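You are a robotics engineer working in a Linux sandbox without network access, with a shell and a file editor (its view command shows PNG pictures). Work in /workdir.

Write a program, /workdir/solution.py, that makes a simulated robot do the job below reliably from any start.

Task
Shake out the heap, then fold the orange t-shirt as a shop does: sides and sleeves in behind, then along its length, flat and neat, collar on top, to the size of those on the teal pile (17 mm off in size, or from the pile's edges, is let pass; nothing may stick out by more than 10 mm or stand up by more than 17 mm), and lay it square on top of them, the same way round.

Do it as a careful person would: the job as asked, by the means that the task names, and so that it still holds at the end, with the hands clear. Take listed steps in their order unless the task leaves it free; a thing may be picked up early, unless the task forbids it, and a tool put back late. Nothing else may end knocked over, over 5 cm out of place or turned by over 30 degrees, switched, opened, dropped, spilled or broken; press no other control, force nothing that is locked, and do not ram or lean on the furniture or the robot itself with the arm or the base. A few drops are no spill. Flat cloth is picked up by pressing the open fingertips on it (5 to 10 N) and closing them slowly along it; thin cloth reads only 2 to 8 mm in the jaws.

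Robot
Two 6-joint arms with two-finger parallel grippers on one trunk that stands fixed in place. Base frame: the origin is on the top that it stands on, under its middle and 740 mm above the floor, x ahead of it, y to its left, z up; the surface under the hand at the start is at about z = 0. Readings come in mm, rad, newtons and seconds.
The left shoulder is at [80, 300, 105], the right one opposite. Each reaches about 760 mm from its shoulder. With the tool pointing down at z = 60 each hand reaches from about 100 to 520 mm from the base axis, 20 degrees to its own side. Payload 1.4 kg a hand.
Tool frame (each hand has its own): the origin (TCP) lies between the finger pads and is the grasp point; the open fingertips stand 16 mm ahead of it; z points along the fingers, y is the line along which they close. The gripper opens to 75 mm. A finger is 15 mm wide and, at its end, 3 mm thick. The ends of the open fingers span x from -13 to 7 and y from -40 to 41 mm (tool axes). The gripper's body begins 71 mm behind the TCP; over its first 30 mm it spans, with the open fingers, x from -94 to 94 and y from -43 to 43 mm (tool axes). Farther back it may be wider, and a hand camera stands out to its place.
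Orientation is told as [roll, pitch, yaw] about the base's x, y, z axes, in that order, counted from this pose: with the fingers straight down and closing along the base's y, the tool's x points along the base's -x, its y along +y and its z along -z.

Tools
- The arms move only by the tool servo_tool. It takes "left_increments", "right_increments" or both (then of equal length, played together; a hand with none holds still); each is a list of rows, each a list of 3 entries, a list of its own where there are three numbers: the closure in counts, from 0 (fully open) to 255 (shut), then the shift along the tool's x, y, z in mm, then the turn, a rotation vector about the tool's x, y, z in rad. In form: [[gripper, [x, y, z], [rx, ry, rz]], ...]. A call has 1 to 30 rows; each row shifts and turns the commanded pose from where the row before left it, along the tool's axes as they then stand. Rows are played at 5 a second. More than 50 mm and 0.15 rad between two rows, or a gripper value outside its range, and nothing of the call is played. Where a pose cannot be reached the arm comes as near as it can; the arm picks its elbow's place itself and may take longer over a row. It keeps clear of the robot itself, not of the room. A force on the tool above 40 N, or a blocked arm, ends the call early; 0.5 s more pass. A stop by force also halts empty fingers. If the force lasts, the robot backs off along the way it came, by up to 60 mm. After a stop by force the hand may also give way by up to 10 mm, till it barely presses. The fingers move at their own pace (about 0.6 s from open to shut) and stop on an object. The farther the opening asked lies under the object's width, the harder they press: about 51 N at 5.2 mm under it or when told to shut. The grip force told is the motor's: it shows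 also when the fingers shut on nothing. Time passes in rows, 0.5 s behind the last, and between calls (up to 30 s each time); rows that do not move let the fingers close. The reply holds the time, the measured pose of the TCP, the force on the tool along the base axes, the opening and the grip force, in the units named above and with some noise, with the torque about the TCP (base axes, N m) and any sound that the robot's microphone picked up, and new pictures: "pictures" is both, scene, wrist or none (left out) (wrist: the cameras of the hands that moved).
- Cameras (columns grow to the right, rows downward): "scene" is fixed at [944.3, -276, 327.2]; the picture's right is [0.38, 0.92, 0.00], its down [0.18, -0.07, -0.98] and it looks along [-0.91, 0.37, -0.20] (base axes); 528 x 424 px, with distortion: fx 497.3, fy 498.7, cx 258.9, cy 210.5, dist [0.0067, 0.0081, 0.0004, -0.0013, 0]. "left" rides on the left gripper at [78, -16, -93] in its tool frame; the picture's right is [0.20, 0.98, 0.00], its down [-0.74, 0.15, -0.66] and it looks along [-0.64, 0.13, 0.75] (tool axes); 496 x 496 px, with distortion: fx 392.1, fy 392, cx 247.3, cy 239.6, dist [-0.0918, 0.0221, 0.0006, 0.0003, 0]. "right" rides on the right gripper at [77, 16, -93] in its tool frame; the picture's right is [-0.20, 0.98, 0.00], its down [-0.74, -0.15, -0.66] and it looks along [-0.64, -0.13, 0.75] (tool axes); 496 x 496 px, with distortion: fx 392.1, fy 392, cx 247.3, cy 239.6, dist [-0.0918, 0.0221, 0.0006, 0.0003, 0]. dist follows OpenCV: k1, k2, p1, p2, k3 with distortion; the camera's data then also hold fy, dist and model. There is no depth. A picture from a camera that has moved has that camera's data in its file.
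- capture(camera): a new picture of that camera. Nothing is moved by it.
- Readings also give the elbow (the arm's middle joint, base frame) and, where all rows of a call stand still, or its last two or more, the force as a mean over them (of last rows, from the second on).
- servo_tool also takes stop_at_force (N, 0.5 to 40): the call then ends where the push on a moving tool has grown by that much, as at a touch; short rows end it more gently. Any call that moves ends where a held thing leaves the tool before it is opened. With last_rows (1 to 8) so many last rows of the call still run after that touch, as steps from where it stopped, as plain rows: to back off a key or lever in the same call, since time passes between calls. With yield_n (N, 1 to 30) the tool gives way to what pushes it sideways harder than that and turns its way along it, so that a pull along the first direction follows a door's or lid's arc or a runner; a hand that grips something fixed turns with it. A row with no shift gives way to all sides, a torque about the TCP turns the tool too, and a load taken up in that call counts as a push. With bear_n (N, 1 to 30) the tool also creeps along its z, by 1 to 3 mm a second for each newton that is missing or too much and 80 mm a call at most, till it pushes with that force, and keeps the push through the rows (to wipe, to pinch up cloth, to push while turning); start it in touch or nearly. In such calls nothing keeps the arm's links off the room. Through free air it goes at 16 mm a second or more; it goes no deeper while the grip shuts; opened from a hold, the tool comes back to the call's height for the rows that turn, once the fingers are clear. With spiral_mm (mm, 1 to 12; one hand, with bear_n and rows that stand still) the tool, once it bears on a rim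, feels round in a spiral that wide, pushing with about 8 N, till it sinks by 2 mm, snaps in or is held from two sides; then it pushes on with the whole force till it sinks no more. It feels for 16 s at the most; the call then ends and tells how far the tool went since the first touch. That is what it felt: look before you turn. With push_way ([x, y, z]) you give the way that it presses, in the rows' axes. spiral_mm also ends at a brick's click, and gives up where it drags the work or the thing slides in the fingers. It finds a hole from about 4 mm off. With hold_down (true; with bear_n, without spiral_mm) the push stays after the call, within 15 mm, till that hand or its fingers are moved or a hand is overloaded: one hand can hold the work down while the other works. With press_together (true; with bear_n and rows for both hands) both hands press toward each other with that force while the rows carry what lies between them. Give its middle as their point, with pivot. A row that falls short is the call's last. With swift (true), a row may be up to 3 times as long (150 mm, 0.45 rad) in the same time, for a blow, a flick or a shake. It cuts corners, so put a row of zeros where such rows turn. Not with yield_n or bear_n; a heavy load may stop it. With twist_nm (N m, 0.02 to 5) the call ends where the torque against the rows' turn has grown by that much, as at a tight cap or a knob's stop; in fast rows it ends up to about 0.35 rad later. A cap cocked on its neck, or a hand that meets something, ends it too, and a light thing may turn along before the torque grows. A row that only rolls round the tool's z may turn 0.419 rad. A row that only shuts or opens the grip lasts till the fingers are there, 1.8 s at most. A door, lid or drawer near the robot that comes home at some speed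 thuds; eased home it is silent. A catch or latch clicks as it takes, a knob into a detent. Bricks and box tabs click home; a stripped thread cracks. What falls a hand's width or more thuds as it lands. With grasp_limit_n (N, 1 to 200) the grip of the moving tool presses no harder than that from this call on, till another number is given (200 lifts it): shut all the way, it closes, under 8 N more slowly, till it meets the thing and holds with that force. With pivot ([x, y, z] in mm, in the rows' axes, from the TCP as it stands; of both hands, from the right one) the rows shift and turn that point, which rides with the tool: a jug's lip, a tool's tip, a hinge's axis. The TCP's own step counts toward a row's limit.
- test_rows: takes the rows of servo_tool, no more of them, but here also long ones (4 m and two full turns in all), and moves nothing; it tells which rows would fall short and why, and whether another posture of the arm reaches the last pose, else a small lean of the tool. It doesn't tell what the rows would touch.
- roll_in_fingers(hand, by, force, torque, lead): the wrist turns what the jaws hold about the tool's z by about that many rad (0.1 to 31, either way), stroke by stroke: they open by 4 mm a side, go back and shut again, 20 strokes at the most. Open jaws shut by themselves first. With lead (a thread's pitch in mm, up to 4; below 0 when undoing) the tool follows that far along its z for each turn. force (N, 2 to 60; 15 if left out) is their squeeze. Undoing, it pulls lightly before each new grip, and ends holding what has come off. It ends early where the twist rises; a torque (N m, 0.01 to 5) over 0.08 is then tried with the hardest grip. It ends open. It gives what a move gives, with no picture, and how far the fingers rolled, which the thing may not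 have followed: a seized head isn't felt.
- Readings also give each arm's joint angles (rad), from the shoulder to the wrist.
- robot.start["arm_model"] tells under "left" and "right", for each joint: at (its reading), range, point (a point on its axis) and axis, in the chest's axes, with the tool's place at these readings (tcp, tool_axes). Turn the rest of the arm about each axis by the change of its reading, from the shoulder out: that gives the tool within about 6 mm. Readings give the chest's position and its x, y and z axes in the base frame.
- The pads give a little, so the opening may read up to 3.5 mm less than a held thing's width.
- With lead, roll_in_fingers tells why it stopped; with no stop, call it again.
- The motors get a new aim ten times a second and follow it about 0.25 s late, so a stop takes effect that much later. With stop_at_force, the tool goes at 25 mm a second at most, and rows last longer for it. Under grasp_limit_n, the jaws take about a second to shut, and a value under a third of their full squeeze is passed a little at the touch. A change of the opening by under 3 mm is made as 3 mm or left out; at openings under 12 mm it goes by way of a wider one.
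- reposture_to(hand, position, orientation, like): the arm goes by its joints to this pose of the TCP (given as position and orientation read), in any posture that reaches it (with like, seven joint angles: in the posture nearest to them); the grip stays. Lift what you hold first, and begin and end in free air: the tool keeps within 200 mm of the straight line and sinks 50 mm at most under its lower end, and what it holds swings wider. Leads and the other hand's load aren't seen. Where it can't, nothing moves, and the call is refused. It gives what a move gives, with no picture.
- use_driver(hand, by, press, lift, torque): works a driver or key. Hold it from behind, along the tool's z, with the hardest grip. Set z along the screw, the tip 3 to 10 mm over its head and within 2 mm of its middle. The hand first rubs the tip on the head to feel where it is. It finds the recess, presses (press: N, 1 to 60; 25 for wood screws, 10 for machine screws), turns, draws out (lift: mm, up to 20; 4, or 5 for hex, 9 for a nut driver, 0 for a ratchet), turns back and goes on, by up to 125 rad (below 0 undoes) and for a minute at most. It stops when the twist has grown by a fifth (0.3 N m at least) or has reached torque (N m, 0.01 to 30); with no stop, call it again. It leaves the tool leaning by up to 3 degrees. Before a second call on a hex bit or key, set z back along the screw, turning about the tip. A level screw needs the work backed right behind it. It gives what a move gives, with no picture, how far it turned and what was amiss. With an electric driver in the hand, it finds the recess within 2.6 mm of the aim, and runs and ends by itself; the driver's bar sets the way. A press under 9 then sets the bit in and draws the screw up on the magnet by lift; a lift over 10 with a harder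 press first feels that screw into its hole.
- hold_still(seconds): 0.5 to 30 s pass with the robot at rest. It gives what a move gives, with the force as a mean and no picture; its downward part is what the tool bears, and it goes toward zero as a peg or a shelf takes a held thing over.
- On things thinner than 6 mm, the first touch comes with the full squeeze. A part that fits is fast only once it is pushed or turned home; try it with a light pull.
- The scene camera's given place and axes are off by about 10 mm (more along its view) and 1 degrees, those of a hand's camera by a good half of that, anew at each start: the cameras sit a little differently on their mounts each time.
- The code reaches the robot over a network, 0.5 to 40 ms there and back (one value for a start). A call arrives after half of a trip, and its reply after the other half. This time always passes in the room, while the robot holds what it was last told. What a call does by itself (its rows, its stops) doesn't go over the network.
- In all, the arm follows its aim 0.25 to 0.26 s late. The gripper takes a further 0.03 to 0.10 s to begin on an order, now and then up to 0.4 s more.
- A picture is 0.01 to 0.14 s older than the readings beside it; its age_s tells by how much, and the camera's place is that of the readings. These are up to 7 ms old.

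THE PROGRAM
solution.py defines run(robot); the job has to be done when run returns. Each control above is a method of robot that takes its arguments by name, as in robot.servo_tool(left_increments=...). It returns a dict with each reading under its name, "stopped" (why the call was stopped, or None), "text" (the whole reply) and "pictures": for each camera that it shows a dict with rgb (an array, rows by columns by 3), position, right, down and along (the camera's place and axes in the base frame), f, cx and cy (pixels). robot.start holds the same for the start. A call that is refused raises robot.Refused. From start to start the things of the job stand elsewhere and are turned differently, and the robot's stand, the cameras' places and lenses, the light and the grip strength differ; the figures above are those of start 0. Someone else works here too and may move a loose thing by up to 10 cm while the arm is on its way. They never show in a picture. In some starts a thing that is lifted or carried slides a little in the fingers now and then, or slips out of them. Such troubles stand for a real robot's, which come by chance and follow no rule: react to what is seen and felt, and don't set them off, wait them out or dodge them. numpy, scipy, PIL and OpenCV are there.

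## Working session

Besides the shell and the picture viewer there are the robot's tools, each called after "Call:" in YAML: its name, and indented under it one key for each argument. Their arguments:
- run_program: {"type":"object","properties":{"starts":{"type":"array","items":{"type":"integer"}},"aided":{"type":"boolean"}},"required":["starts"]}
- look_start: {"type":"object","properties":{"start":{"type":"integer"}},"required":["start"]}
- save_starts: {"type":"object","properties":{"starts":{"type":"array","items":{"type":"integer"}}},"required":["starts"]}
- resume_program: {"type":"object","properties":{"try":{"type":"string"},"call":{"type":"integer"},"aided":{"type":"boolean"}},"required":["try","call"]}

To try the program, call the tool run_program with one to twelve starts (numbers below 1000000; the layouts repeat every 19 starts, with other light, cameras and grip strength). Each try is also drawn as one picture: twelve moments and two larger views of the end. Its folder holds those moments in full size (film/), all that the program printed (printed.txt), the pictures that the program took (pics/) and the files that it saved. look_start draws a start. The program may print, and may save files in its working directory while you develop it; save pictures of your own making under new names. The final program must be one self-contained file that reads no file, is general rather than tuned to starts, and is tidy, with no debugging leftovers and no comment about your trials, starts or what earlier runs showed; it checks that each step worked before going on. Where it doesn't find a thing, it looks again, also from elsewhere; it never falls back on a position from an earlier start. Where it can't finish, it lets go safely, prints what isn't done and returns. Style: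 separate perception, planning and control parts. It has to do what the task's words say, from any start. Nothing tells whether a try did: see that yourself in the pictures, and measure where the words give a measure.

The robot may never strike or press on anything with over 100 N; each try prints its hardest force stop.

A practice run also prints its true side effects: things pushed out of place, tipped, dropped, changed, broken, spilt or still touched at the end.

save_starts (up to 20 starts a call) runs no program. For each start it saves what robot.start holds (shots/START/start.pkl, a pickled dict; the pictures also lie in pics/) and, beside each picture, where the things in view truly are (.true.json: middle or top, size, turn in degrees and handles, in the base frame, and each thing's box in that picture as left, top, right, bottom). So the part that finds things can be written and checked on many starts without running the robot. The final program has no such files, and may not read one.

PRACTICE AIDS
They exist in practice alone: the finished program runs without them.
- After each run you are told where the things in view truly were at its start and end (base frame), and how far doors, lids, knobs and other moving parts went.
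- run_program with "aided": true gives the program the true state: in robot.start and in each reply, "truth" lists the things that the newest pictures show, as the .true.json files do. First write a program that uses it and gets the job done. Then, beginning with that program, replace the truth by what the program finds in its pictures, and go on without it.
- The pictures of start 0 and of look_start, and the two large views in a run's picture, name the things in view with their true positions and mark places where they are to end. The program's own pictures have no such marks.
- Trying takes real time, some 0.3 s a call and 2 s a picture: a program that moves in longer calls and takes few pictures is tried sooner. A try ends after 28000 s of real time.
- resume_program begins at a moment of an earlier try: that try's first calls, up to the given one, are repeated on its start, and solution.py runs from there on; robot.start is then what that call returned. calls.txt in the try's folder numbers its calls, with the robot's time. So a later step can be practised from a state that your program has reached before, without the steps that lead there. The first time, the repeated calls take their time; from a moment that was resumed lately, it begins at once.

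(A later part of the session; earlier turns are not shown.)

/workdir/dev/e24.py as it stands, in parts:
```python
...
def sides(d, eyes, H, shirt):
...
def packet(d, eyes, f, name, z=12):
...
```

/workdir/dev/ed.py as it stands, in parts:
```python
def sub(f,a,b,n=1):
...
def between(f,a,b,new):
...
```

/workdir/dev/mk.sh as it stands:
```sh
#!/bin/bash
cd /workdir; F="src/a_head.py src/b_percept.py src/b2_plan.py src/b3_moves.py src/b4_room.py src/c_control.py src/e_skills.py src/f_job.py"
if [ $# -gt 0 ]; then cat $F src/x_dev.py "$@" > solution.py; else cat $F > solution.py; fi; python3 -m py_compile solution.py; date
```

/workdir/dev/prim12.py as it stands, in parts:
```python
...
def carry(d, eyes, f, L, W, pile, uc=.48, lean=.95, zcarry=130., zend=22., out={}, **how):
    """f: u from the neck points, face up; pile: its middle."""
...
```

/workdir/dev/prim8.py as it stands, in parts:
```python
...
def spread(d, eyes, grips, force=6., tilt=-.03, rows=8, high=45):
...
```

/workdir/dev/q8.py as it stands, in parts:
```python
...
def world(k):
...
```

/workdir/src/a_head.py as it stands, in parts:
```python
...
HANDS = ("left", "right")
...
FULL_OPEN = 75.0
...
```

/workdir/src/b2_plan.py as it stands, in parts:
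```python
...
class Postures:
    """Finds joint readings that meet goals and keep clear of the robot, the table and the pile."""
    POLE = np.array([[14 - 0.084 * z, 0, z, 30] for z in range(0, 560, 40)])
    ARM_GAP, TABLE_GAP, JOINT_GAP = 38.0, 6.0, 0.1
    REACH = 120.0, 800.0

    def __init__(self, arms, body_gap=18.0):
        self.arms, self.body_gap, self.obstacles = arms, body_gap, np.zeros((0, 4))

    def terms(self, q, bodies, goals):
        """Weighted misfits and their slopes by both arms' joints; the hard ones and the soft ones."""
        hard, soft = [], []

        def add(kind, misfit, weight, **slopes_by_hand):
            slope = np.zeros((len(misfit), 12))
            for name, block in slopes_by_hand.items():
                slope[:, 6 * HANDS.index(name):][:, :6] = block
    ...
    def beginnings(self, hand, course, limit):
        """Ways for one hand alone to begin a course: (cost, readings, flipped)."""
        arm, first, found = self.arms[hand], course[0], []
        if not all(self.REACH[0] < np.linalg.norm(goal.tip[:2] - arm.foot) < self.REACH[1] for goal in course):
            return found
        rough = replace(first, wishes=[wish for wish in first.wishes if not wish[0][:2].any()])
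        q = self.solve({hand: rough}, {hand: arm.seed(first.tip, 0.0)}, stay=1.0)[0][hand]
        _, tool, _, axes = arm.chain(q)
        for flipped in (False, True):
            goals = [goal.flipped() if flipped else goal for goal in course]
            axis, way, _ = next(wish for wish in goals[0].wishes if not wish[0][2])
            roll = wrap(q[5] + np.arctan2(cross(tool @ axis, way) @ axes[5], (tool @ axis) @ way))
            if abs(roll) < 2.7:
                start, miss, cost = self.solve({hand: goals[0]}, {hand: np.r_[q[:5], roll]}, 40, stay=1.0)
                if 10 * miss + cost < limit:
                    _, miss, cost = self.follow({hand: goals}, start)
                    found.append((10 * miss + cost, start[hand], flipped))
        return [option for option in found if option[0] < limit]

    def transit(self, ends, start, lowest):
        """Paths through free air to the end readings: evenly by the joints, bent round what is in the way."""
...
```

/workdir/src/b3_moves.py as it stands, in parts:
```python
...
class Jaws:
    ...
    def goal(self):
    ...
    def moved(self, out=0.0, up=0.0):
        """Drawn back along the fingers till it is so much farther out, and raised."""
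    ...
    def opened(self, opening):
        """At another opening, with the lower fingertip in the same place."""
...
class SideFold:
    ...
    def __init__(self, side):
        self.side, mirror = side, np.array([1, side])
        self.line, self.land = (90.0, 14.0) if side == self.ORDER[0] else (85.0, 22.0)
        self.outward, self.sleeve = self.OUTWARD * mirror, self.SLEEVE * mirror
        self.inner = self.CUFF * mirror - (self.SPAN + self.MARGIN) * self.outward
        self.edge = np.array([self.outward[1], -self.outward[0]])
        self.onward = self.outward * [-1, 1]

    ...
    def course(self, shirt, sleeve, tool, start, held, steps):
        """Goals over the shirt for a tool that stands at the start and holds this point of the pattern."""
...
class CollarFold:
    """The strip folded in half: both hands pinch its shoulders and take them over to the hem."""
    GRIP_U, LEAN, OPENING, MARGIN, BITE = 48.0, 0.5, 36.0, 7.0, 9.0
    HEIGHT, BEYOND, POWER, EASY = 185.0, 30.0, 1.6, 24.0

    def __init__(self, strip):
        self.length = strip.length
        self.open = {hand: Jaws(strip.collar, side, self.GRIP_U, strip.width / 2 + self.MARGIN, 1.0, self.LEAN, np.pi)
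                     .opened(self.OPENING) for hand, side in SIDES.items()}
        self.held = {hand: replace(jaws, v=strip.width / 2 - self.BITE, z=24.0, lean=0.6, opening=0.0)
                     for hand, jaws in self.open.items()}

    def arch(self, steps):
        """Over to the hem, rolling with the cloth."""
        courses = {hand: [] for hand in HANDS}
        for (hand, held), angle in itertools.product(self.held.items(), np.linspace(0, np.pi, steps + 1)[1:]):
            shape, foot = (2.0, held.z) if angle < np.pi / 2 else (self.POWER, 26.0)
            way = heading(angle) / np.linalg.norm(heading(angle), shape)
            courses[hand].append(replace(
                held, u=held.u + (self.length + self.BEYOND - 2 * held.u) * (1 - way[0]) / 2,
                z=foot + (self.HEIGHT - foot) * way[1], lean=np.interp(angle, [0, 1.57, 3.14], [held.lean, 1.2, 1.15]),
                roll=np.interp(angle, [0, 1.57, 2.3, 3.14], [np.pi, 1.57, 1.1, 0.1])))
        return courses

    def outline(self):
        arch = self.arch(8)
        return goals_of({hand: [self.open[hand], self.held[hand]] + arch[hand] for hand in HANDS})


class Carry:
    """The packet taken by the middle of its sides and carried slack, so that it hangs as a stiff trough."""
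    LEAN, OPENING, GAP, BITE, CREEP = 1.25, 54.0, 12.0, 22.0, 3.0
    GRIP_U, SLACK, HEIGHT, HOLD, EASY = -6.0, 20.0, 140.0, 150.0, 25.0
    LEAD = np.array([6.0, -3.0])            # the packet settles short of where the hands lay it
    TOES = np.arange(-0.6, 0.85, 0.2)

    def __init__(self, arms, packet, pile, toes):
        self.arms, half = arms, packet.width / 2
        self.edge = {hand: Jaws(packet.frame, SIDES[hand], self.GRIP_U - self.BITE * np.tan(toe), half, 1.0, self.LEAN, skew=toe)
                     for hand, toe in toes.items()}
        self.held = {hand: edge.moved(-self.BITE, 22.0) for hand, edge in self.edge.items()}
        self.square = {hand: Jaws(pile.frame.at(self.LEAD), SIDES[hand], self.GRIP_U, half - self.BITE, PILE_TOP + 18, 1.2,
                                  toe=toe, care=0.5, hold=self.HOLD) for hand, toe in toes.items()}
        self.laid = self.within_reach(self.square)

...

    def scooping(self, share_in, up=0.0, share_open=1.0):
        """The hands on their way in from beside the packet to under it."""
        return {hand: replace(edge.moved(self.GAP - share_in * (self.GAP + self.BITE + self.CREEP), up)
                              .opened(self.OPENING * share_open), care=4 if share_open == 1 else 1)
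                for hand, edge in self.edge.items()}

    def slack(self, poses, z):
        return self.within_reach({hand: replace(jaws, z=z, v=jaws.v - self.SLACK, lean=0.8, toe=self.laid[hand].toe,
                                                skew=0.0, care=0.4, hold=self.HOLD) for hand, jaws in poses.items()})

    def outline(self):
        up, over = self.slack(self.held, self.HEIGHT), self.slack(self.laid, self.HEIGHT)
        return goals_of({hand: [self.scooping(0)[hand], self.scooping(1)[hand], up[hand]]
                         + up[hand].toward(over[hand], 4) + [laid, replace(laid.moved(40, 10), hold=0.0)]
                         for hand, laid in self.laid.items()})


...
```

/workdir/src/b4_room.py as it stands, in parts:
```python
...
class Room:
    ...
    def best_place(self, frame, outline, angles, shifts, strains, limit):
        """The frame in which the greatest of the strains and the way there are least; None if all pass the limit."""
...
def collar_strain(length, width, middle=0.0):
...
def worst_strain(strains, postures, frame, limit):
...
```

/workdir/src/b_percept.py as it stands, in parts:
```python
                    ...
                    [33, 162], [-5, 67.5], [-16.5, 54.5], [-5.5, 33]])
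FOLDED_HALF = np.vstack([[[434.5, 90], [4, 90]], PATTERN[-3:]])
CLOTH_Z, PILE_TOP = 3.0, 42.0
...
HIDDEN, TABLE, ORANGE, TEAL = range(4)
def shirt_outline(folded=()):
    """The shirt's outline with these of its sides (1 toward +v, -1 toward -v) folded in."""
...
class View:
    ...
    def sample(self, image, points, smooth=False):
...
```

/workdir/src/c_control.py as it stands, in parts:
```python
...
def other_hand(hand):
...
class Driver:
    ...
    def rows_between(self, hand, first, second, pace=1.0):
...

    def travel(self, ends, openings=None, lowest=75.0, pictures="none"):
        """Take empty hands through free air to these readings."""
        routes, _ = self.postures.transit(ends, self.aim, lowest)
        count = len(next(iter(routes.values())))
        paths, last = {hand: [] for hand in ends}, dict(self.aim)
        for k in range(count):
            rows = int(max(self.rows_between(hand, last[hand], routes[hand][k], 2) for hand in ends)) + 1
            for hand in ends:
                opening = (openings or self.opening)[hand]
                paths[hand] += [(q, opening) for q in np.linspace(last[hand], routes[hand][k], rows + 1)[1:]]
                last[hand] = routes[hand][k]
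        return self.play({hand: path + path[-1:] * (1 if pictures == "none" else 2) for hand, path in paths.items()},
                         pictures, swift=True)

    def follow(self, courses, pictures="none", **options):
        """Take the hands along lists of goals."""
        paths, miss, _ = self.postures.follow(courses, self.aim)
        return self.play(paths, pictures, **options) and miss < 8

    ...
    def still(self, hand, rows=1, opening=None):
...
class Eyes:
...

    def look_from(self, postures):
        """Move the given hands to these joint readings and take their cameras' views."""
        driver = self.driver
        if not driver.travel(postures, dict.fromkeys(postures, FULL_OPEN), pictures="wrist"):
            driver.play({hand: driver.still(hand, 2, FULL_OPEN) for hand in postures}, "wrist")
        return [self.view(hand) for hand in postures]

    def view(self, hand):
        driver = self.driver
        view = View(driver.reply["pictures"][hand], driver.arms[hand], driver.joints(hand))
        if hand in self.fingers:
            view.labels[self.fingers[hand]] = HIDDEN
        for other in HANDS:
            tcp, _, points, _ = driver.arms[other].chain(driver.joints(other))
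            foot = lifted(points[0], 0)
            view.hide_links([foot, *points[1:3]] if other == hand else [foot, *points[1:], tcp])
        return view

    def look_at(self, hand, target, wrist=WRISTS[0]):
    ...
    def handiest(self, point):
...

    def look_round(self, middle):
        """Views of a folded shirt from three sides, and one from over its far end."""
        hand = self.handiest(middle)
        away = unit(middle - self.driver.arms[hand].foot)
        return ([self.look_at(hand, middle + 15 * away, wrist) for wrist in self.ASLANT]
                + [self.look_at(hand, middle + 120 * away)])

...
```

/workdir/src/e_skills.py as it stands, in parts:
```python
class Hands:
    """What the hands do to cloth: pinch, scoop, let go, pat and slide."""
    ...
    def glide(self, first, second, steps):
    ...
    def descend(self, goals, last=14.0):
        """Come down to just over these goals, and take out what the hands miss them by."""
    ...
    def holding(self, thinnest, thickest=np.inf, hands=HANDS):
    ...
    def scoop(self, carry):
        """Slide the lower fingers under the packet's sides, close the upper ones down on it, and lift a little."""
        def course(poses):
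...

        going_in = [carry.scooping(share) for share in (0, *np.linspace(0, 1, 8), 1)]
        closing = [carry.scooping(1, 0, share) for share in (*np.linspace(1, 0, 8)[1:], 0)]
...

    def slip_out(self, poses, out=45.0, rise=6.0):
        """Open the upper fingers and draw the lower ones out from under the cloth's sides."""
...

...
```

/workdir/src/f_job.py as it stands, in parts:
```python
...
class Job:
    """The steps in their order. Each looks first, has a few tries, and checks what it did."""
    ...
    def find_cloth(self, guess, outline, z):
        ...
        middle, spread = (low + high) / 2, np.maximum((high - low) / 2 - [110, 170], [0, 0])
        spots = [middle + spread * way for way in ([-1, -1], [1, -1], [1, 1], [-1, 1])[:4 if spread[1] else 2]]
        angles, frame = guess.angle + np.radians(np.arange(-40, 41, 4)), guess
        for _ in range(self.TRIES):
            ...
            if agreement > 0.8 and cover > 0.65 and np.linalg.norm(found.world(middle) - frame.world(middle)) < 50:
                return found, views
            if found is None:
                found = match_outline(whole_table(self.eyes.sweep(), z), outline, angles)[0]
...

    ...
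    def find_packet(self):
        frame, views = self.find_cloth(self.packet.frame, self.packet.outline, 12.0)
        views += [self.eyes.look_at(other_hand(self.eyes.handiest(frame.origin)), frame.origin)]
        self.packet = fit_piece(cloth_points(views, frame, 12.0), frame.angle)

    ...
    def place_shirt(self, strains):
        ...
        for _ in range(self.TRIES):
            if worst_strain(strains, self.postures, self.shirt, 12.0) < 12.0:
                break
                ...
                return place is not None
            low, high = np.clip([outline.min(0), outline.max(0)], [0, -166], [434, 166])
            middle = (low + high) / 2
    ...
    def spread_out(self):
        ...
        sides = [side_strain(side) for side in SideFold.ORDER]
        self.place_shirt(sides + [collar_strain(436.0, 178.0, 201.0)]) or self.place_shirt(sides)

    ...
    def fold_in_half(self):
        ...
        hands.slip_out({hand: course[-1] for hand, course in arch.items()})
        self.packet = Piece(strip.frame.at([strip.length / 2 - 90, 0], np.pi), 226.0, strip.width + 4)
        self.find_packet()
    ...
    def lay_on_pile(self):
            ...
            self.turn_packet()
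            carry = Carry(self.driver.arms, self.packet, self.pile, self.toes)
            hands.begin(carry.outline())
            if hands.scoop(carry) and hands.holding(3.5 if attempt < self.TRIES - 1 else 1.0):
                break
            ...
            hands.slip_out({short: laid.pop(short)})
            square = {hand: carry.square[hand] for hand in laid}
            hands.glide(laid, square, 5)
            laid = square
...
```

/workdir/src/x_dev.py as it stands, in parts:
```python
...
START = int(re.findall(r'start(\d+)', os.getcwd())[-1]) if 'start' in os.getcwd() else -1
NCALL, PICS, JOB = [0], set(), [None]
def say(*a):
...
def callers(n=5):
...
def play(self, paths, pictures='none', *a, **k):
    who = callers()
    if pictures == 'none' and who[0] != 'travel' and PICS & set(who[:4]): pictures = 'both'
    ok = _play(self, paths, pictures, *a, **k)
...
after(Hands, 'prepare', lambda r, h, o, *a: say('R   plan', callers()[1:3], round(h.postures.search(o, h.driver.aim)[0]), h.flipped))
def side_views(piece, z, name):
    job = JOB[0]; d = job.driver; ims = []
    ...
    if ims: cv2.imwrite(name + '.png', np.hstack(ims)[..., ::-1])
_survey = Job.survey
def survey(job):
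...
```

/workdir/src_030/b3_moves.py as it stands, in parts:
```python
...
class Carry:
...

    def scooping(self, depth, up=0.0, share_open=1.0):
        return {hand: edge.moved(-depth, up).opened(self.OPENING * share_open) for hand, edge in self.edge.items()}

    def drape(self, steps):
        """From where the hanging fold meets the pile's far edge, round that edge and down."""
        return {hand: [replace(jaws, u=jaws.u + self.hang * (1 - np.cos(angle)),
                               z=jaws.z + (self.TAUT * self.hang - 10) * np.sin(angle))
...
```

View /workdir/tmp.png

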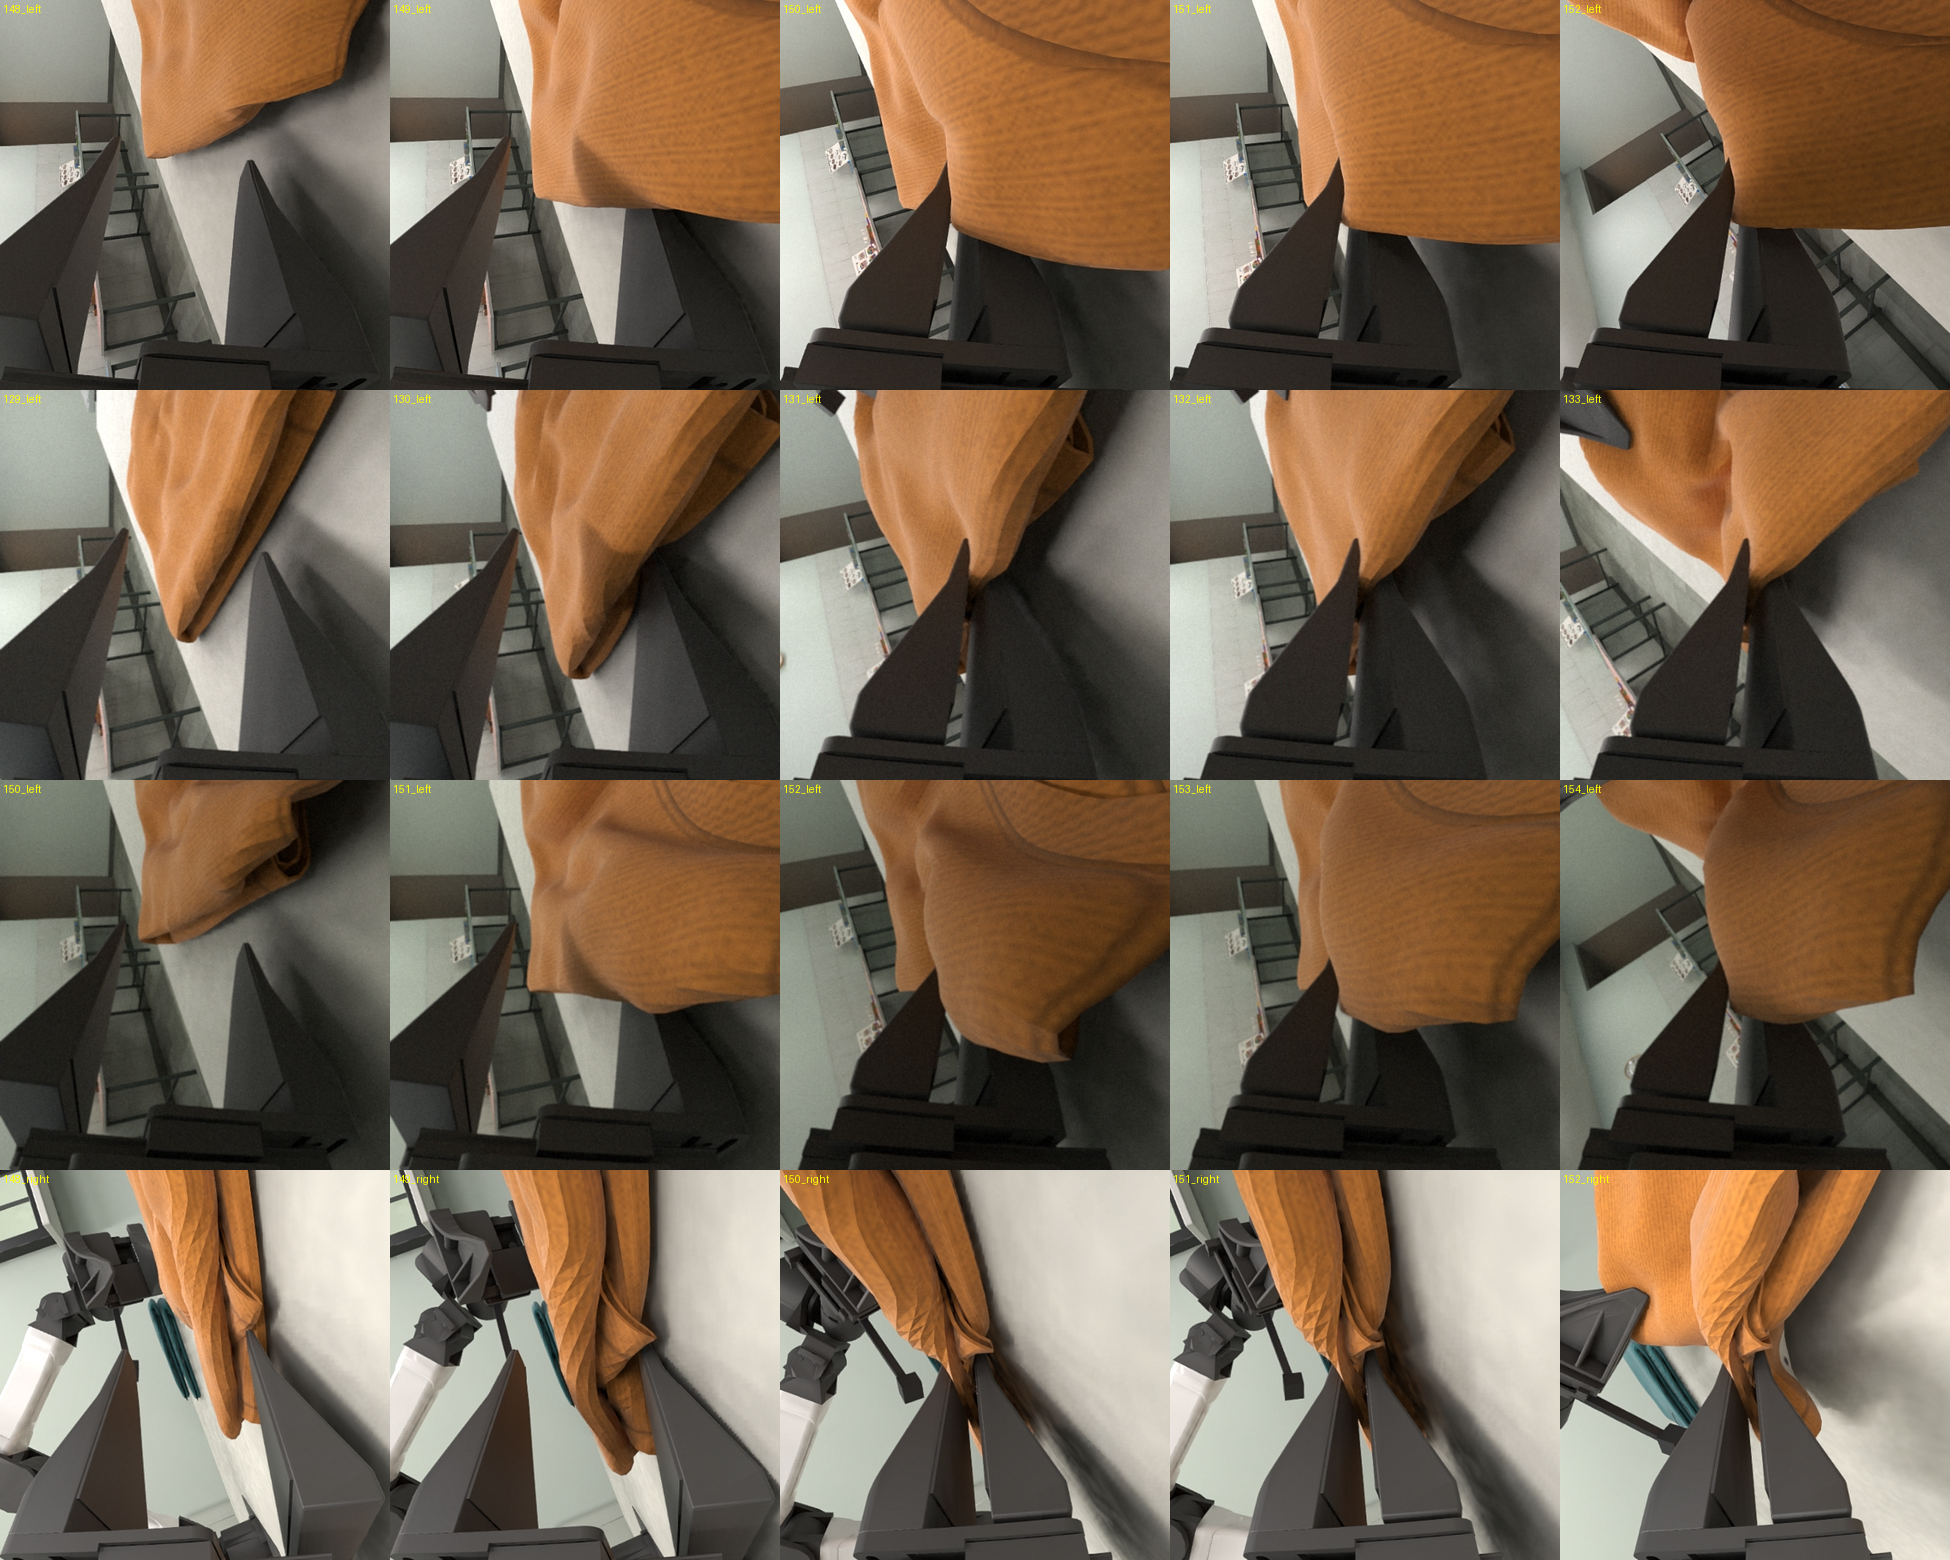

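```bash
cd /workdir && cat > /tmp/ed1.py <<'E'
exec(open('/workdir/dev/ed.py').read())
# pictures at rest
between('c_control.py','    def travel(self','    def follow(self','''    def travel(self, ends, openings=None, lowest=75.0):
        """Take empty hands through free air to these readings."""
        routes, _ = self.postures.transit(ends, self.aim, lowest)
        count = len(next(iter(routes.values())))
        paths, last = {hand: [] for hand in ends}, dict(self.aim)
        for k in range(count):
            rows = int(max(self.rows_between(hand, last[hand], routes[hand][k], 2) for hand in ends)) + 1
            for hand in ends:
                opening = (openings or self.opening)[hand]
                paths[hand] += [(q, opening) for q in np.linspace(last[hand], routes[hand][k], rows + 1)[1:]]
                last[hand] = routes[hand][k]
        return self.play({hand: path + path[-1:] for hand, path in paths.items()}, swift=True)

''')
between('c_control.py','    def look_from(self','    def view(self','''    def look_from(self, postures):
        """Move the given hands to these joint readings and, once they are at rest, take their cameras' views."""
        driver = self.driver
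        driver.travel(postures, dict.fromkeys(postures, FULL_OPEN))
        driver.play({hand: driver.still(hand, 1, FULL_OPEN) for hand in postures}, "wrist")
        return [self.view(hand) for hand in postures]

''')
sub('c_control.py','''    def look_round(self''','''    def fill_in(self, views, outline):
        """These views, and others of what they leave hidden of an outline on the table."""
        points = np.linspace(outline, np.roll(outline, 1, 0), 12).reshape(1, -1, 2)
        points = np.dstack([points, np.full(points.shape[:2], CLOTH_Z)])
        for wrist in (self.WRISTS[1], self.ASLANT[0]):
            hidden = points[np.all([view.sample(view.labels, points) == HIDDEN for view in views], 0), :2]
            if len(hidden):
                target = np.median(hidden, 0)
                views = views + [self.look_at(self.handiest(target), target, wrist)]
        return views

    def look_round(self''')
sub('f_job.py','''        spots = [middle + spread * way for way in ([-1, -1], [1, -1], [1, 1], [-1, 1])[:4 if spread[1] else 2]]
''','''        spots = [middle + spread * way for way in ([-1, -1], [1, -1], [1, 1], [-1, 1])[:2 ** np.sum(spread > 20)]]
''')
sub('f_job.py','return found, views\n','return found, self.eyes.fill_in(views, found.world(outline))\n')
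sub('f_job.py','''        views += [self.eyes.look_at(other_hand(self.eyes.handiest(frame.origin)), frame.origin)]
''','''        views += [self.eyes.look_at(hand, frame.origin) for hand in HANDS if self.driver.arms[hand] is not views[0].arm]
''')
# placing
sub('b2_plan.py','''    REACH = 120.0, 800.0

    def __init__(self, arms, body_gap=18.0):
        self.arms, self.body_gap, self.obstacles = arms, body_gap, np.zeros((0, 4))
''','''
    def __init__(self, arms, body_gap=18.0):
        self.arms, self.body_gap, self.obstacles = arms, body_gap, np.zeros((0, 4))
        self.reach = 102.0 + body_gap, 800.0
''')
sub('b2_plan.py','self.REACH[0] < np.linalg.norm(goal.tip[:2] - arm.foot) < self.REACH[1]','self.reach[0] < np.linalg.norm(goal.tip[:2] - arm.foot) < self.reach[1]')
between('f_job.py','            if worst_strain(strains, self.postures, self.shirt, 12.0)','            low, high = np.clip','''            now = worst_strain(strains, self.postures, self.shirt, 25.0)
            if now < 12.0:
                break
            outline = shirt_outline(self.folded)
            place = self.room.best_place(self.shirt, outline, np.linspace(-0.3, 0.3, 7), np.arange(-160, 161, 20), strains, 20.0)
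            if place is None or now < 25.0 and np.abs(place.world(outline) - self.shirt.world(outline)).max() < 25:
                return place is not None
''')
sub('b3_moves.py','(90.0, 14.0) if side == self.ORDER[0] else (85.0, 22.0)','(86.0, 14.0) if side == self.ORDER[0] else (81.0, 22.0)')
sub('b_percept.py','[[434.5, 90], [4, 90]]','[[434.5, 87], [3, 87]]')
sub('f_job.py','collar_strain(436.0, 178.0, 201.0)','collar_strain(436.0, 172.0, 201.0)')
sub('b3_moves.py','185.0, 30.0, 1.6, 24.0','185.0, 38.0, 1.6, 24.0')
sub('b3_moves.py','shape, foot = (2.0, held.z)','shape, foot = (self.FIRST, held.z)')
sub('b3_moves.py','    GRIP_U, LEAN, OPENING, MARGIN, BITE = 48.0','    FIRST = 2.0\n    GRIP_U, LEAN, OPENING, MARGIN, BITE = 48.0')
sub('f_job.py','strip.length / 2 - 90, 0], np.pi), 226.0','strip.length / 2 - 85, 0], np.pi), 230.0')
# scoop
sub('b3_moves.py','LEAN, OPENING, GAP, BITE, CREEP = 1.25, 54.0, 12.0, 22.0, 3.0','LEAN, OPENING, GAP, BITE, DEEPER, PUSH = 1.25, 54.0, 12.0, 22.0, 16.0, 1.5')
sub('b3_moves.py','''toes):
        self.arms, half = arms, packet.width / 2
''','''toes, inset=0.0):
        half = min(packet.width, pile.width + 2) / 2 - inset        # its upper half may overhang the lower one
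        self.arms, self.gap = arms, self.GAP + packet.width / 2 - half
''')
between('b3_moves.py','    def scooping(','    def slack(','''    def scooping(self, depth, up=0.0, share_open=1.0):
        """The hands with their lower fingers so far in under the packet's sides."""
        return {hand: replace(edge.moved(-depth, up).opened(self.OPENING * share_open), care=4 if share_open == 1 else 1)
                for hand, edge in self.edge.items()}

''')
sub('b3_moves.py','[self.scooping(0)[hand], self.scooping(1)[hand], up[hand]]','[self.scooping(-self.gap)[hand], self.scooping(self.BITE + self.DEEPER)[hand], up[hand]]')
between('e_skills.py','        going_in = [','    def slip_out','''        deepest = carry.BITE + carry.DEEPER         # the cloth's edge gives way at first, before it rides up
        going_in = [carry.scooping(depth) for depth in (-carry.gap, *np.linspace(-carry.gap, deepest, 10), deepest,
                                                        *np.linspace(deepest, carry.BITE, 3))]
        closing = [carry.scooping(carry.BITE, 0, share) for share in (*np.linspace(1, 0, 8)[1:], 0)]
        return (self.descend({hand: jaws.goal() for hand, jaws in going_in[0].items()}, 10.0)
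                and self.move(course(going_in), carry.PUSH) and self.move(course(closing), 2.0)
                and self.glide(carry.scooping(carry.BITE, 3, 0), carry.held, 4))

''')
sub('f_job.py','self.packet, self.pile, self.toes)\n            hands.begin','self.packet, self.pile, self.toes, 8.0 * attempt)\n            hands.begin')
sub('f_job.py','hands.holding(3.5 if attempt < self.TRIES - 1 else 1.0)','hands.holding((5.5, 4.5, 1.0)[attempt])')
sub('f_job.py','''            square = {hand: carry.square[hand] for hand in laid}
''','''            square = {hand: carry.square[hand].moved(Carry.STRETCH) for hand in laid}
''')
sub('b3_moves.py','    TOES = np','    STRETCH = 14.0                          # by which the cloth and the arm give before a drawn packet follows\n    TOES = np')
E
python3 /tmp/ed1.py && sed -i "s/def side_views/def side_views_unused/" src/x_dev.py && python3 - <<'E'
s=open('/workdir/src/x_dev.py').read(); i=s.index('def side_views_unused'); j=s.index('_survey = Job.survey'); s=s[:i]+s[j:]
s=s.replace("who[0] != 'travel' and","who[0] not in ('travel','look_from') and")
open('/workdir/src/x_dev.py','w').write(s)
E
cat > dev/e32.py <<'E'

PICS |= {'scoop'}
ARCH = {'A': (185., 2., 1.0), 'B': (120., 2., 2.), 'C': (85., 2.5, 2.5)}
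SCOOP = {0: (1.5, 16.), 1: (0.5, 16.), 2: (2.5, 4.)}
a, s = {0: ('A', 0), 12: ('B', 0), 7: ('C', 0), 1: ('B', 0), 4: ('A', 1), 15: ('B', 1), 19: ('C', 1), 8: ('A', 2), 9: ('B', 2), 21: ('C', 2), 24: ('A', 0), 3: ('C', 0)}[START]
CollarFold.HEIGHT, CollarFold.FIRST, CollarFold.POWER = ARCH[a]; Carry.PUSH, Carry.DEEPER = SCOOP[s]
say('R variant', ARCH[a], SCOOP[s])
_move = Hands.move
def move(self, courses, push=0.0):
    if callers()[0] != 'fold_in_half': return _move(self, courses, push)
    paths = self.paths(courses)
    return all(self.driver.play({h: p[k:k + 4] for h, p in paths.items()}, 'scene') for k in range(0, 32, 4))
if START in (0, 12, 7): Hands.move = move
E
dev/mk.sh dev/e32.py && python3 dev/q8.py
```

```text
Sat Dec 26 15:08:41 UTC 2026
3 Frame(origin=array([ 259.61, -504.13]), angle=np.float64(0.793865314182253)) [array([ 59.9, 299.9]), array([  59.9, -300.1])] [[683.0, -311.0], [400.0, 64.0], [100.0, 398.0], [20.0, 398.0], [17.0, 45.0], [17.0, -45.0], [20.0, -398.0], [287.0, -554.0], [398.0, -594.0], [498.0, -621.0], [514.0, -618.0]]
-1 [('left', inf), ('right', np.float64(15.5))] [ 486.72 -585.56]
1 [('left', inf), ('right', inf)] [ 174.34 -278.43]
holds True [[446.0, -78.0], [259.0, -268.0], [245.0, -228.0], [142.0, -252.0], [139.0, -268.0], [167.0, -367.0], [208.0, -460.0], [209.0, -478.0], [232.0, -485.0], [260.0, -504.0], [279.0, -531.0], [287.0, -554.0], [304.0, -555.0], [398.0, -594.0], [498.0, -621.0], [514.0, -618.0], [535.0, -515.0], [496.0, -501.0], [683.0, -311.0]]
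Frame(origin=array([ 279.61, -484.13]), angle=np.float64(0.793865314182253)) 1.8649749755859375 [np.float64(4.568717507726332), np.float64(6.5488128349318355)]
16 Frame(origin=array([ 355.16, -510.81]), angle=np.float64(1.0024087543607307)) [array([ 60. , 300.1]), array([  60. , -299.9])] [[729.0, -234.0], [100.0, 398.0], [20.0, 398.0], [17.0, 45.0], [17.0, -45.0], [20.0, -398.0], [392.0, -554.0], [509.0, -570.0], [613.0, -576.0], [627.0, -570.0]]
-1 [('left', inf), ('right', np.float64(23.0))] [ 594.21 -543.46]
1 [('left', inf), ('right', np.float64(11.5))] [ 225.01 -307.65]
holds True [[449.0, -55.0], [305.0, -280.0], [283.0, -244.0], [187.0, -289.0], [188.0, -304.0], [236.0, -396.0], [296.0, -479.0], [300.0, -495.0], [324.0, -498.0], [355.0, -511.0], [380.0, -533.0], [392.0, -554.0], [409.0, -551.0], [509.0, -570.0], [613.0, -576.0], [627.0, -570.0], [627.0, -464.0], [586.0, -459.0], [729.0, -234.0]]
Frame(origin=array([ 353.31, -501.16]), angle=np.float64(1.1024087543607308)) 1.1237428188323975 [np.float64(8.228640871630532), np.float64(5.5718072614024585)]
18 Frame(origin=array([ 343.4 , -491.76]), angle=np.float64(0.9643666736250576)) [array([ 59.9, 300.1]), array([  59.9, -299.9])] [[728.0, -230.0], [100.0, 398.0], [20.0, 398.0], [17.0, 45.0], [17.0, -45.0], [20.0, -398.0], [379.0, -536.0], [495.0, -557.0], [598.0, -566.0], [613.0, -561.0]]
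-1 [('left', inf), ('right', np.float64(20.8))] [ 581.04 -533.48]
1 [('left', inf), ('right', np.float64(10.7))] [ 221.07 -283.8 ]
holds True [[454.0, -40.0], [302.0, -259.0], [282.0, -223.0], [184.0, -263.0], [184.0, -279.0], [229.0, -372.0], [285.0, -457.0], [289.0, -474.0], [313.0, -477.0], [343.0, -492.0], [367.0, -515.0], [379.0, -536.0], [396.0, -534.0], [495.0, -557.0], [598.0, -566.0], [613.0, -561.0], [617.0, -455.0], [576.0, -449.0], [728.0, -230.0]]
Frame(origin=array([ 323.4 , -491.76]), angle=np.float64(0.9643666736250576)) 1.2802543640136719 [np.float64(4.791393581788936), np.float64(8.748179864673801)]
```

Call:
run_program:
  starts: [0,12,7,1,4,15,19,8,9,21,24,3]
  aided: true

```text
start 0: the program ran to its end; ended at 436 s after 178 calls; force stops 0; side effects: none; picture: runs/040_start0/film.png
truly, at the start (base frame, mm): orange t-shirt middle [287.0, 12.0, 2.0], its own corners (two of the hem, then the upper outer ends) [[547.0, 129.0, 2.0], [481.0, -197.0, 2.0], [124.0, -212.0, 3.0], [225.0, 282.0, 3.0]], the middle of its top edge [88.0, 53.0, 2.0], 100% lying open; folded teal t-shirt middle [335.0, 462.0, 31.0], turned 76.0 degrees; folded teal t-shirt middle [326.0, 462.0, 10.0], turned 74.0 degrees
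truly, at the end (base frame, mm): orange t-shirt middle [346.0, 459.0, 55.0], its own corners (two of the hem, then the upper outer ends) [[252.0, 411.0, 46.0], [291.0, 541.0, 43.0], [330.0, 439.0, 49.0], [374.0, 361.0, 44.0]], the middle of its top edge [235.0, 483.0, 43.0], 27% lying open; folded teal t-shirt middle [335.0, 462.0, 31.0], turned 76.0 degrees; folded teal t-shirt middle [326.0, 462.0, 10.0], turned 74.0 degrees
The shirt lies on the pile, 218 by 200 mm; its edges are at most 14 mm off the pile's.

start 12: the program ran to its end; ended at 431 s after 179 calls; force stops 0; side effects: none; picture: runs/040_start12/film.png
truly, at the start (base frame, mm): orange t-shirt middle [294.0, -8.0, 2.0], its own corners (two of the hem, then the upper outer ends) [[543.0, 131.0, 2.0], [505.0, -200.0, 2.0], [152.0, -246.0, 3.0], [208.0, 255.0, 3.0]], the middle of its top edge [92.0, 14.0, 2.0], 100% lying open; folded teal t-shirt middle [400.0, 511.0, 31.0], turned 73.0 degrees; folded teal t-shirt middle [390.0, 510.0, 10.0], turned 71.0 degrees
truly, at the end (base frame, mm): orange t-shirt middle [410.0, 514.0, 54.0], its own corners (two of the hem, then the upper outer ends) [[332.0, 475.0, 47.0], [347.0, 595.0, 47.0], [362.0, 488.0, 66.0], [428.0, 513.0, 47.0]], the middle of its top edge [304.0, 553.0, 43.0], 27% lying open; folded teal t-shirt middle [400.0, 511.0, 31.0], turned 73.0 degrees; folded teal t-shirt middle [390.0, 510.0, 10.0], turned 71.0 degrees
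The shirt lies on the pile, 225 by 200 mm; its edges are at most 21 mm off the pile's.
TROUBLE Trouble('the shirt does not lie square')

start 7: the program ran to its end; ended at 448 s after 181 calls; force stops 0; side effects: none; picture: runs/040_start7/film.png
truly, at the start (base frame, mm): orange t-shirt middle [275.0, 18.0, 2.0], its own corners (two of the hem, then the upper outer ends) [[521.0, 161.0, 2.0], [489.0, -170.0, 2.0], [136.0, -223.0, 3.0], [185.0, 280.0, 3.0]], the middle of its top edge [73.0, 37.0, 2.0], 100% lying open; folded teal t-shirt middle [357.0, 452.0, 31.0], turned 79.0 degrees; folded teal t-shirt middle [347.0, 454.0, 10.0], turned 76.0 degrees
truly, at the end (base frame, mm): orange t-shirt middle [363.0, 444.0, 56.0], its own corners (two of the hem, then the upper outer ends) [[296.0, 399.0, 47.0], [298.0, 524.0, 43.0], [317.0, 404.0, 68.0], [380.0, 458.0, 50.0]], the middle of its top edge [263.0, 465.0, 43.0], 25% lying open; folded teal t-shirt middle [357.0, 452.0, 31.0], turned 79.0 degrees; folded teal t-shirt middle [347.0, 454.0, 10.0], turned 76.0 degrees
The shirt lies on the pile, 212 by 192 mm; its edges are at most 9 mm off the pile's.

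start 1: the program ran to its end; ended at 443 s after 193 calls; force stops 0; side effects: none; picture: runs/040_start1/film.png
truly, at the start (base frame, mm): orange t-shirt middle [302.0, -85.0, 2.0], its own corners (two of the hem, then the upper outer ends) [[525.0, 92.0, 2.0], [541.0, -241.0, 2.0], [199.0, -343.0, 3.0], [175.0, 161.0, 3.0]], the middle of its top edge [99.0, -95.0, 2.0], 100% lying open; folded teal t-shirt middle [360.0, 358.0, 31.0], turned 72.0 degrees; folded teal t-shirt middle [350.0, 356.0, 10.0], turned 69.0 degrees
truly, at the end (base frame, mm): orange t-shirt middle [364.0, 350.0, 54.0], its own corners (two of the hem, then the upper outer ends) [[267.0, 311.0, 48.0], [313.0, 441.0, 47.0], [318.0, 314.0, 60.0], [382.0, 346.0, 46.0]], the middle of its top edge [254.0, 384.0, 43.0], 27% lying open; folded teal t-shirt middle [360.0, 358.0, 31.0], turned 72.0 degrees; folded teal t-shirt middle [350.0, 356.0, 10.0], turned 69.0 degrees
The shirt lies on the pile, 225 by 189 mm; its edges are at most 10 mm off the pile's.

start 4: the program ran to its end; ended at 427 s after 169 calls; force stops 0; side effects: none; picture: runs/040_start4/film.png
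truly, at the start (base frame, mm): orange t-shirt middle [291.0, -32.0, 2.0], its own corners (two of the hem, then the upper outer ends) [[520.0, 138.0, 2.0], [525.0, -195.0, 2.0], [180.0, -286.0, 3.0], [172.0, 218.0, 3.0]], the middle of its top edge [88.0, -35.0, 2.0], 100% lying open; folded teal t-shirt middle [257.0, 483.0, 31.0], turned 71.0 degrees; folded teal t-shirt middle [248.0, 481.0, 10.0], turned 69.0 degrees
truly, at the end (base frame, mm): orange t-shirt middle [270.0, 478.0, 55.0], its own corners (two of the hem, then the upper outer ends) [[172.0, 449.0, 47.0], [215.0, 580.0, 48.0], [264.0, 527.0, 52.0], [258.0, 437.0, 54.0]], the middle of its top edge [169.0, 517.0, 45.0], 26% lying open; folded teal t-shirt middle [257.0, 483.0, 31.0], turned 71.0 degrees; folded teal t-shirt middle [248.0, 481.0, 10.0], turned 69.0 degrees
The shirt lies on the pile, 220 by 196 mm; its edges are at most 13 mm off the pile's.

start 15: the program ran to its end; ended at 440 s after 172 calls; force stops 0; side effects: none; picture: runs/040_start15/film.png
truly, at the start (base frame, mm): orange t-shirt middle [285.0, -42.0, 2.0], its own corners (two of the hem, then the upper outer ends) [[504.0, 140.0, 2.0], [528.0, -192.0, 2.0], [188.0, -302.0, 3.0], [152.0, 201.0, 3.0]], the middle of its top edge [83.0, -57.0, 2.0], 100% lying open; folded teal t-shirt middle [339.0, 419.0, 31.0], turned 122.0 degrees; folded teal t-shirt middle [334.0, 414.0, 10.0], turned 119.0 degrees
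truly, at the end (base frame, mm): orange t-shirt middle [351.0, 423.0, 55.0], its own corners (two of the hem, then the upper outer ends) [[313.0, 336.0, 47.0], [258.0, 459.0, 48.0], [331.0, 365.0, 64.0], [384.0, 428.0, 48.0]], the middle of its top edge [252.0, 368.0, 43.0], 27% lying open; folded teal t-shirt middle [339.0, 419.0, 31.0], turned 122.0 degrees; folded teal t-shirt middle [334.0, 414.0, 10.0], turned 119.0 degrees
The shirt lies on the pile, 225 by 196 mm; its edges are at most 10 mm off the pile's.

start 19: the program ran to its end; ended at 434 s after 170 calls; force stops 0; side effects: none; picture: runs/040_start19/film.png
truly, at the start (base frame, mm): orange t-shirt middle [287.0, 12.0, 2.0], its own corners (two of the hem, then the upper outer ends) [[547.0, 129.0, 2.0], [481.0, -197.0, 2.0], [124.0, -212.0, 3.0], [225.0, 282.0, 3.0]], the middle of its top edge [88.0, 53.0, 2.0], 100% lying open; folded teal t-shirt middle [335.0, 462.0, 31.0], turned 76.0 degrees; folded teal t-shirt middle [326.0, 462.0, 10.0], turned 74.0 degrees
truly, at the end (base frame, mm): orange t-shirt middle [346.0, 458.0, 54.0], its own corners (two of the hem, then the upper outer ends) [[251.0, 405.0, 46.0], [286.0, 538.0, 47.0], [297.0, 419.0, 62.0], [351.0, 477.0, 48.0]], the middle of its top edge [238.0, 485.0, 44.0], 27% lying open; folded teal t-shirt middle [335.0, 461.0, 31.0], turned 76.0 degrees; folded teal t-shirt middle [326.0, 462.0, 10.0], turned 74.0 degrees
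The shirt lies on the pile, 222 by 195 mm; its edges are at most 10 mm off the pile's.

start 8: the program ran to its end; ended at 431 s after 172 calls; force stops 0; side effects: none; picture: runs/040_start8/film.png
truly, at the start (base frame, mm): orange t-shirt middle [298.0, -3.0, 2.0], its own corners (two of the hem, then the upper outer ends) [[553.0, 124.0, 2.0], [500.0, -204.0, 2.0], [144.0, -234.0, 3.0], [225.0, 264.0, 3.0]], the middle of its top edge [98.0, 29.0, 2.0], 100% lying open; folded teal t-shirt middle [388.0, 449.0, 31.0], turned 66.0 degrees; folded teal t-shirt middle [379.0, 444.0, 10.0], turned 64.0 degrees
truly, at the end (base frame, mm): orange t-shirt middle [397.0, 439.0, 54.0], its own corners (two of the hem, then the upper outer ends) [[317.0, 414.0, 45.0], [335.0, 535.0, 47.0], [398.0, 418.0, 47.0], [377.0, 348.0, 42.0]], the middle of its top edge [296.0, 475.0, 44.0], 26% lying open; folded teal t-shirt middle [388.0, 449.0, 31.0], turned 66.0 degrees; folded teal t-shirt middle [379.0, 444.0, 10.0], turned 64.0 degrees
The shirt lies on the pile, 222 by 195 mm; its edges are at most 9 mm off the pile's.

start 9: the program ran to its end; ended at 469 s after 193 calls; force stops 0; side effects: none; picture: runs/040_start9/film.png
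truly, at the start (base frame, mm): orange t-shirt middle [277.0, 8.0, 2.0], its own corners (two of the hem, then the upper outer ends) [[520.0, 157.0, 2.0], [495.0, -175.0, 2.0], [143.0, -235.0, 3.0], [181.0, 269.0, 3.0]], the middle of its top edge [75.0, 24.0, 2.0], 100% lying open; folded teal t-shirt middle [272.0, 439.0, 31.0], turned 125.0 degrees; folded teal t-shirt middle [268.0, 434.0, 10.0], turned 123.0 degrees
truly, at the end (base frame, mm): orange t-shirt middle [285.0, 442.0, 54.0], its own corners (two of the hem, then the upper outer ends) [[264.0, 353.0, 47.0], [182.0, 447.0, 47.0], [281.0, 378.0, 64.0], [287.0, 468.0, 46.0]], the middle of its top edge [187.0, 379.0, 43.0], 28% lying open; folded teal t-shirt middle [272.0, 439.0, 31.0], turned 125.0 degrees; folded teal t-shirt middle [268.0, 434.0, 10.0], turned 123.0 degrees
The shirt lies on the pile, 228 by 192 mm; its edges are at most 9 mm off the pile's.

start 21: the program ran to its end; ended at 449 s after 195 calls; force stops 0; side effects: none; picture: runs/040_start21/film.png
truly, at the start (base frame, mm): orange t-shirt middle [288.0, -26.0, 2.0], its own corners (two of the hem, then the upper outer ends) [[514.0, 147.0, 2.0], [524.0, -186.0, 2.0], [181.0, -282.0, 3.0], [166.0, 223.0, 3.0]], the middle of its top edge [85.0, -32.0, 2.0], 100% lying open; folded teal t-shirt middle [337.0, 416.0, 31.0], turned 76.0 degrees; folded teal t-shirt middle [328.0, 416.0, 10.0], turned 73.0 degrees
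truly, at the end (base frame, mm): orange t-shirt middle [342.0, 408.0, 54.0], its own corners (two of the hem, then the upper outer ends) [[252.0, 362.0, 47.0], [283.0, 496.0, 48.0], [300.0, 370.0, 61.0], [358.0, 415.0, 46.0]], the middle of its top edge [235.0, 434.0, 43.0], 26% lying open; folded teal t-shirt middle [337.0, 416.0, 31.0], turned 76.0 degrees; folded teal t-shirt middle [328.0, 416.0, 10.0], turned 73.0 degrees
The shirt lies on the pile, 220 by 189 mm; its edges are at most 10 mm off the pile's.

start 24: the program ran to its end; ended at 373 s after 157 calls; force stops 0; side effects: none; picture: runs/040_start24/film.png
truly, at the start (base frame, mm): orange t-shirt middle [277.0, 8.0, 2.0], its own corners (two of the hem, then the upper outer ends) [[502.0, 183.0, 2.0], [514.0, -150.0, 2.0], [171.0, -249.0, 3.0], [153.0, 256.0, 3.0]], the middle of its top edge [74.0, 0.0, 2.0], 100% lying open; folded teal t-shirt middle [352.0, 366.0, 31.0], turned 92.0 degrees; folded teal t-shirt middle [342.0, 361.0, 10.0], turned 90.0 degrees
truly, at the end (base frame, mm): orange t-shirt middle [364.0, 363.0, 54.0], its own corners (two of the hem, then the upper outer ends) [[277.0, 296.0, 47.0], [284.0, 440.0, 49.0], [346.0, 357.0, 47.0], [359.0, 292.0, 56.0]], the middle of its top edge [251.0, 357.0, 43.0], 27% lying open; folded teal t-shirt middle [352.0, 366.0, 31.0], turned 92.0 degrees; folded teal t-shirt middle [342.0, 361.0, 10.0], turned 90.0 degrees
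The shirt lies on the pile, 224 by 192 mm; its edges are at most 7 mm off the pile's.

start 3: the program ran to its end; ended at 288 s after 103 calls; force stops 0; side effects: none; picture: runs/040_start3/film.png
truly, at the start (base frame, mm): orange t-shirt middle [399.0, -358.0, 2.0], its own corners (two of the hem, then the upper outer ends) [[443.0, -76.0, 2.0], [680.0, -310.0, 2.0], [498.0, -617.0, 3.0], [138.0, -262.0, 3.0]], the middle of its top edge [256.0, -502.0, 2.0], 100% lying open; folded teal t-shirt middle [250.0, 57.0, 31.0], turned 132.0 degrees; folded teal t-shirt middle [243.0, 50.0, 10.0], turned 130.0 degrees
truly, at the end (base frame, mm): orange t-shirt middle [340.0, -285.0, 7.0], its own corners (two of the hem, then the upper outer ends) [[545.0, -195.0, 5.0], [560.0, -316.0, 7.0], [205.0, -262.0, 11.0], [230.0, -380.0, 18.0]], the middle of its top edge [144.0, -307.0, 2.0], 47% lying open; folded teal t-shirt middle [250.0, 57.0, 31.0], turned 132.0 degrees; folded teal t-shirt middle [243.0, 50.0, 10.0], turned 130.0 degrees
TROUBLE Trouble('the arms cannot reach')
```

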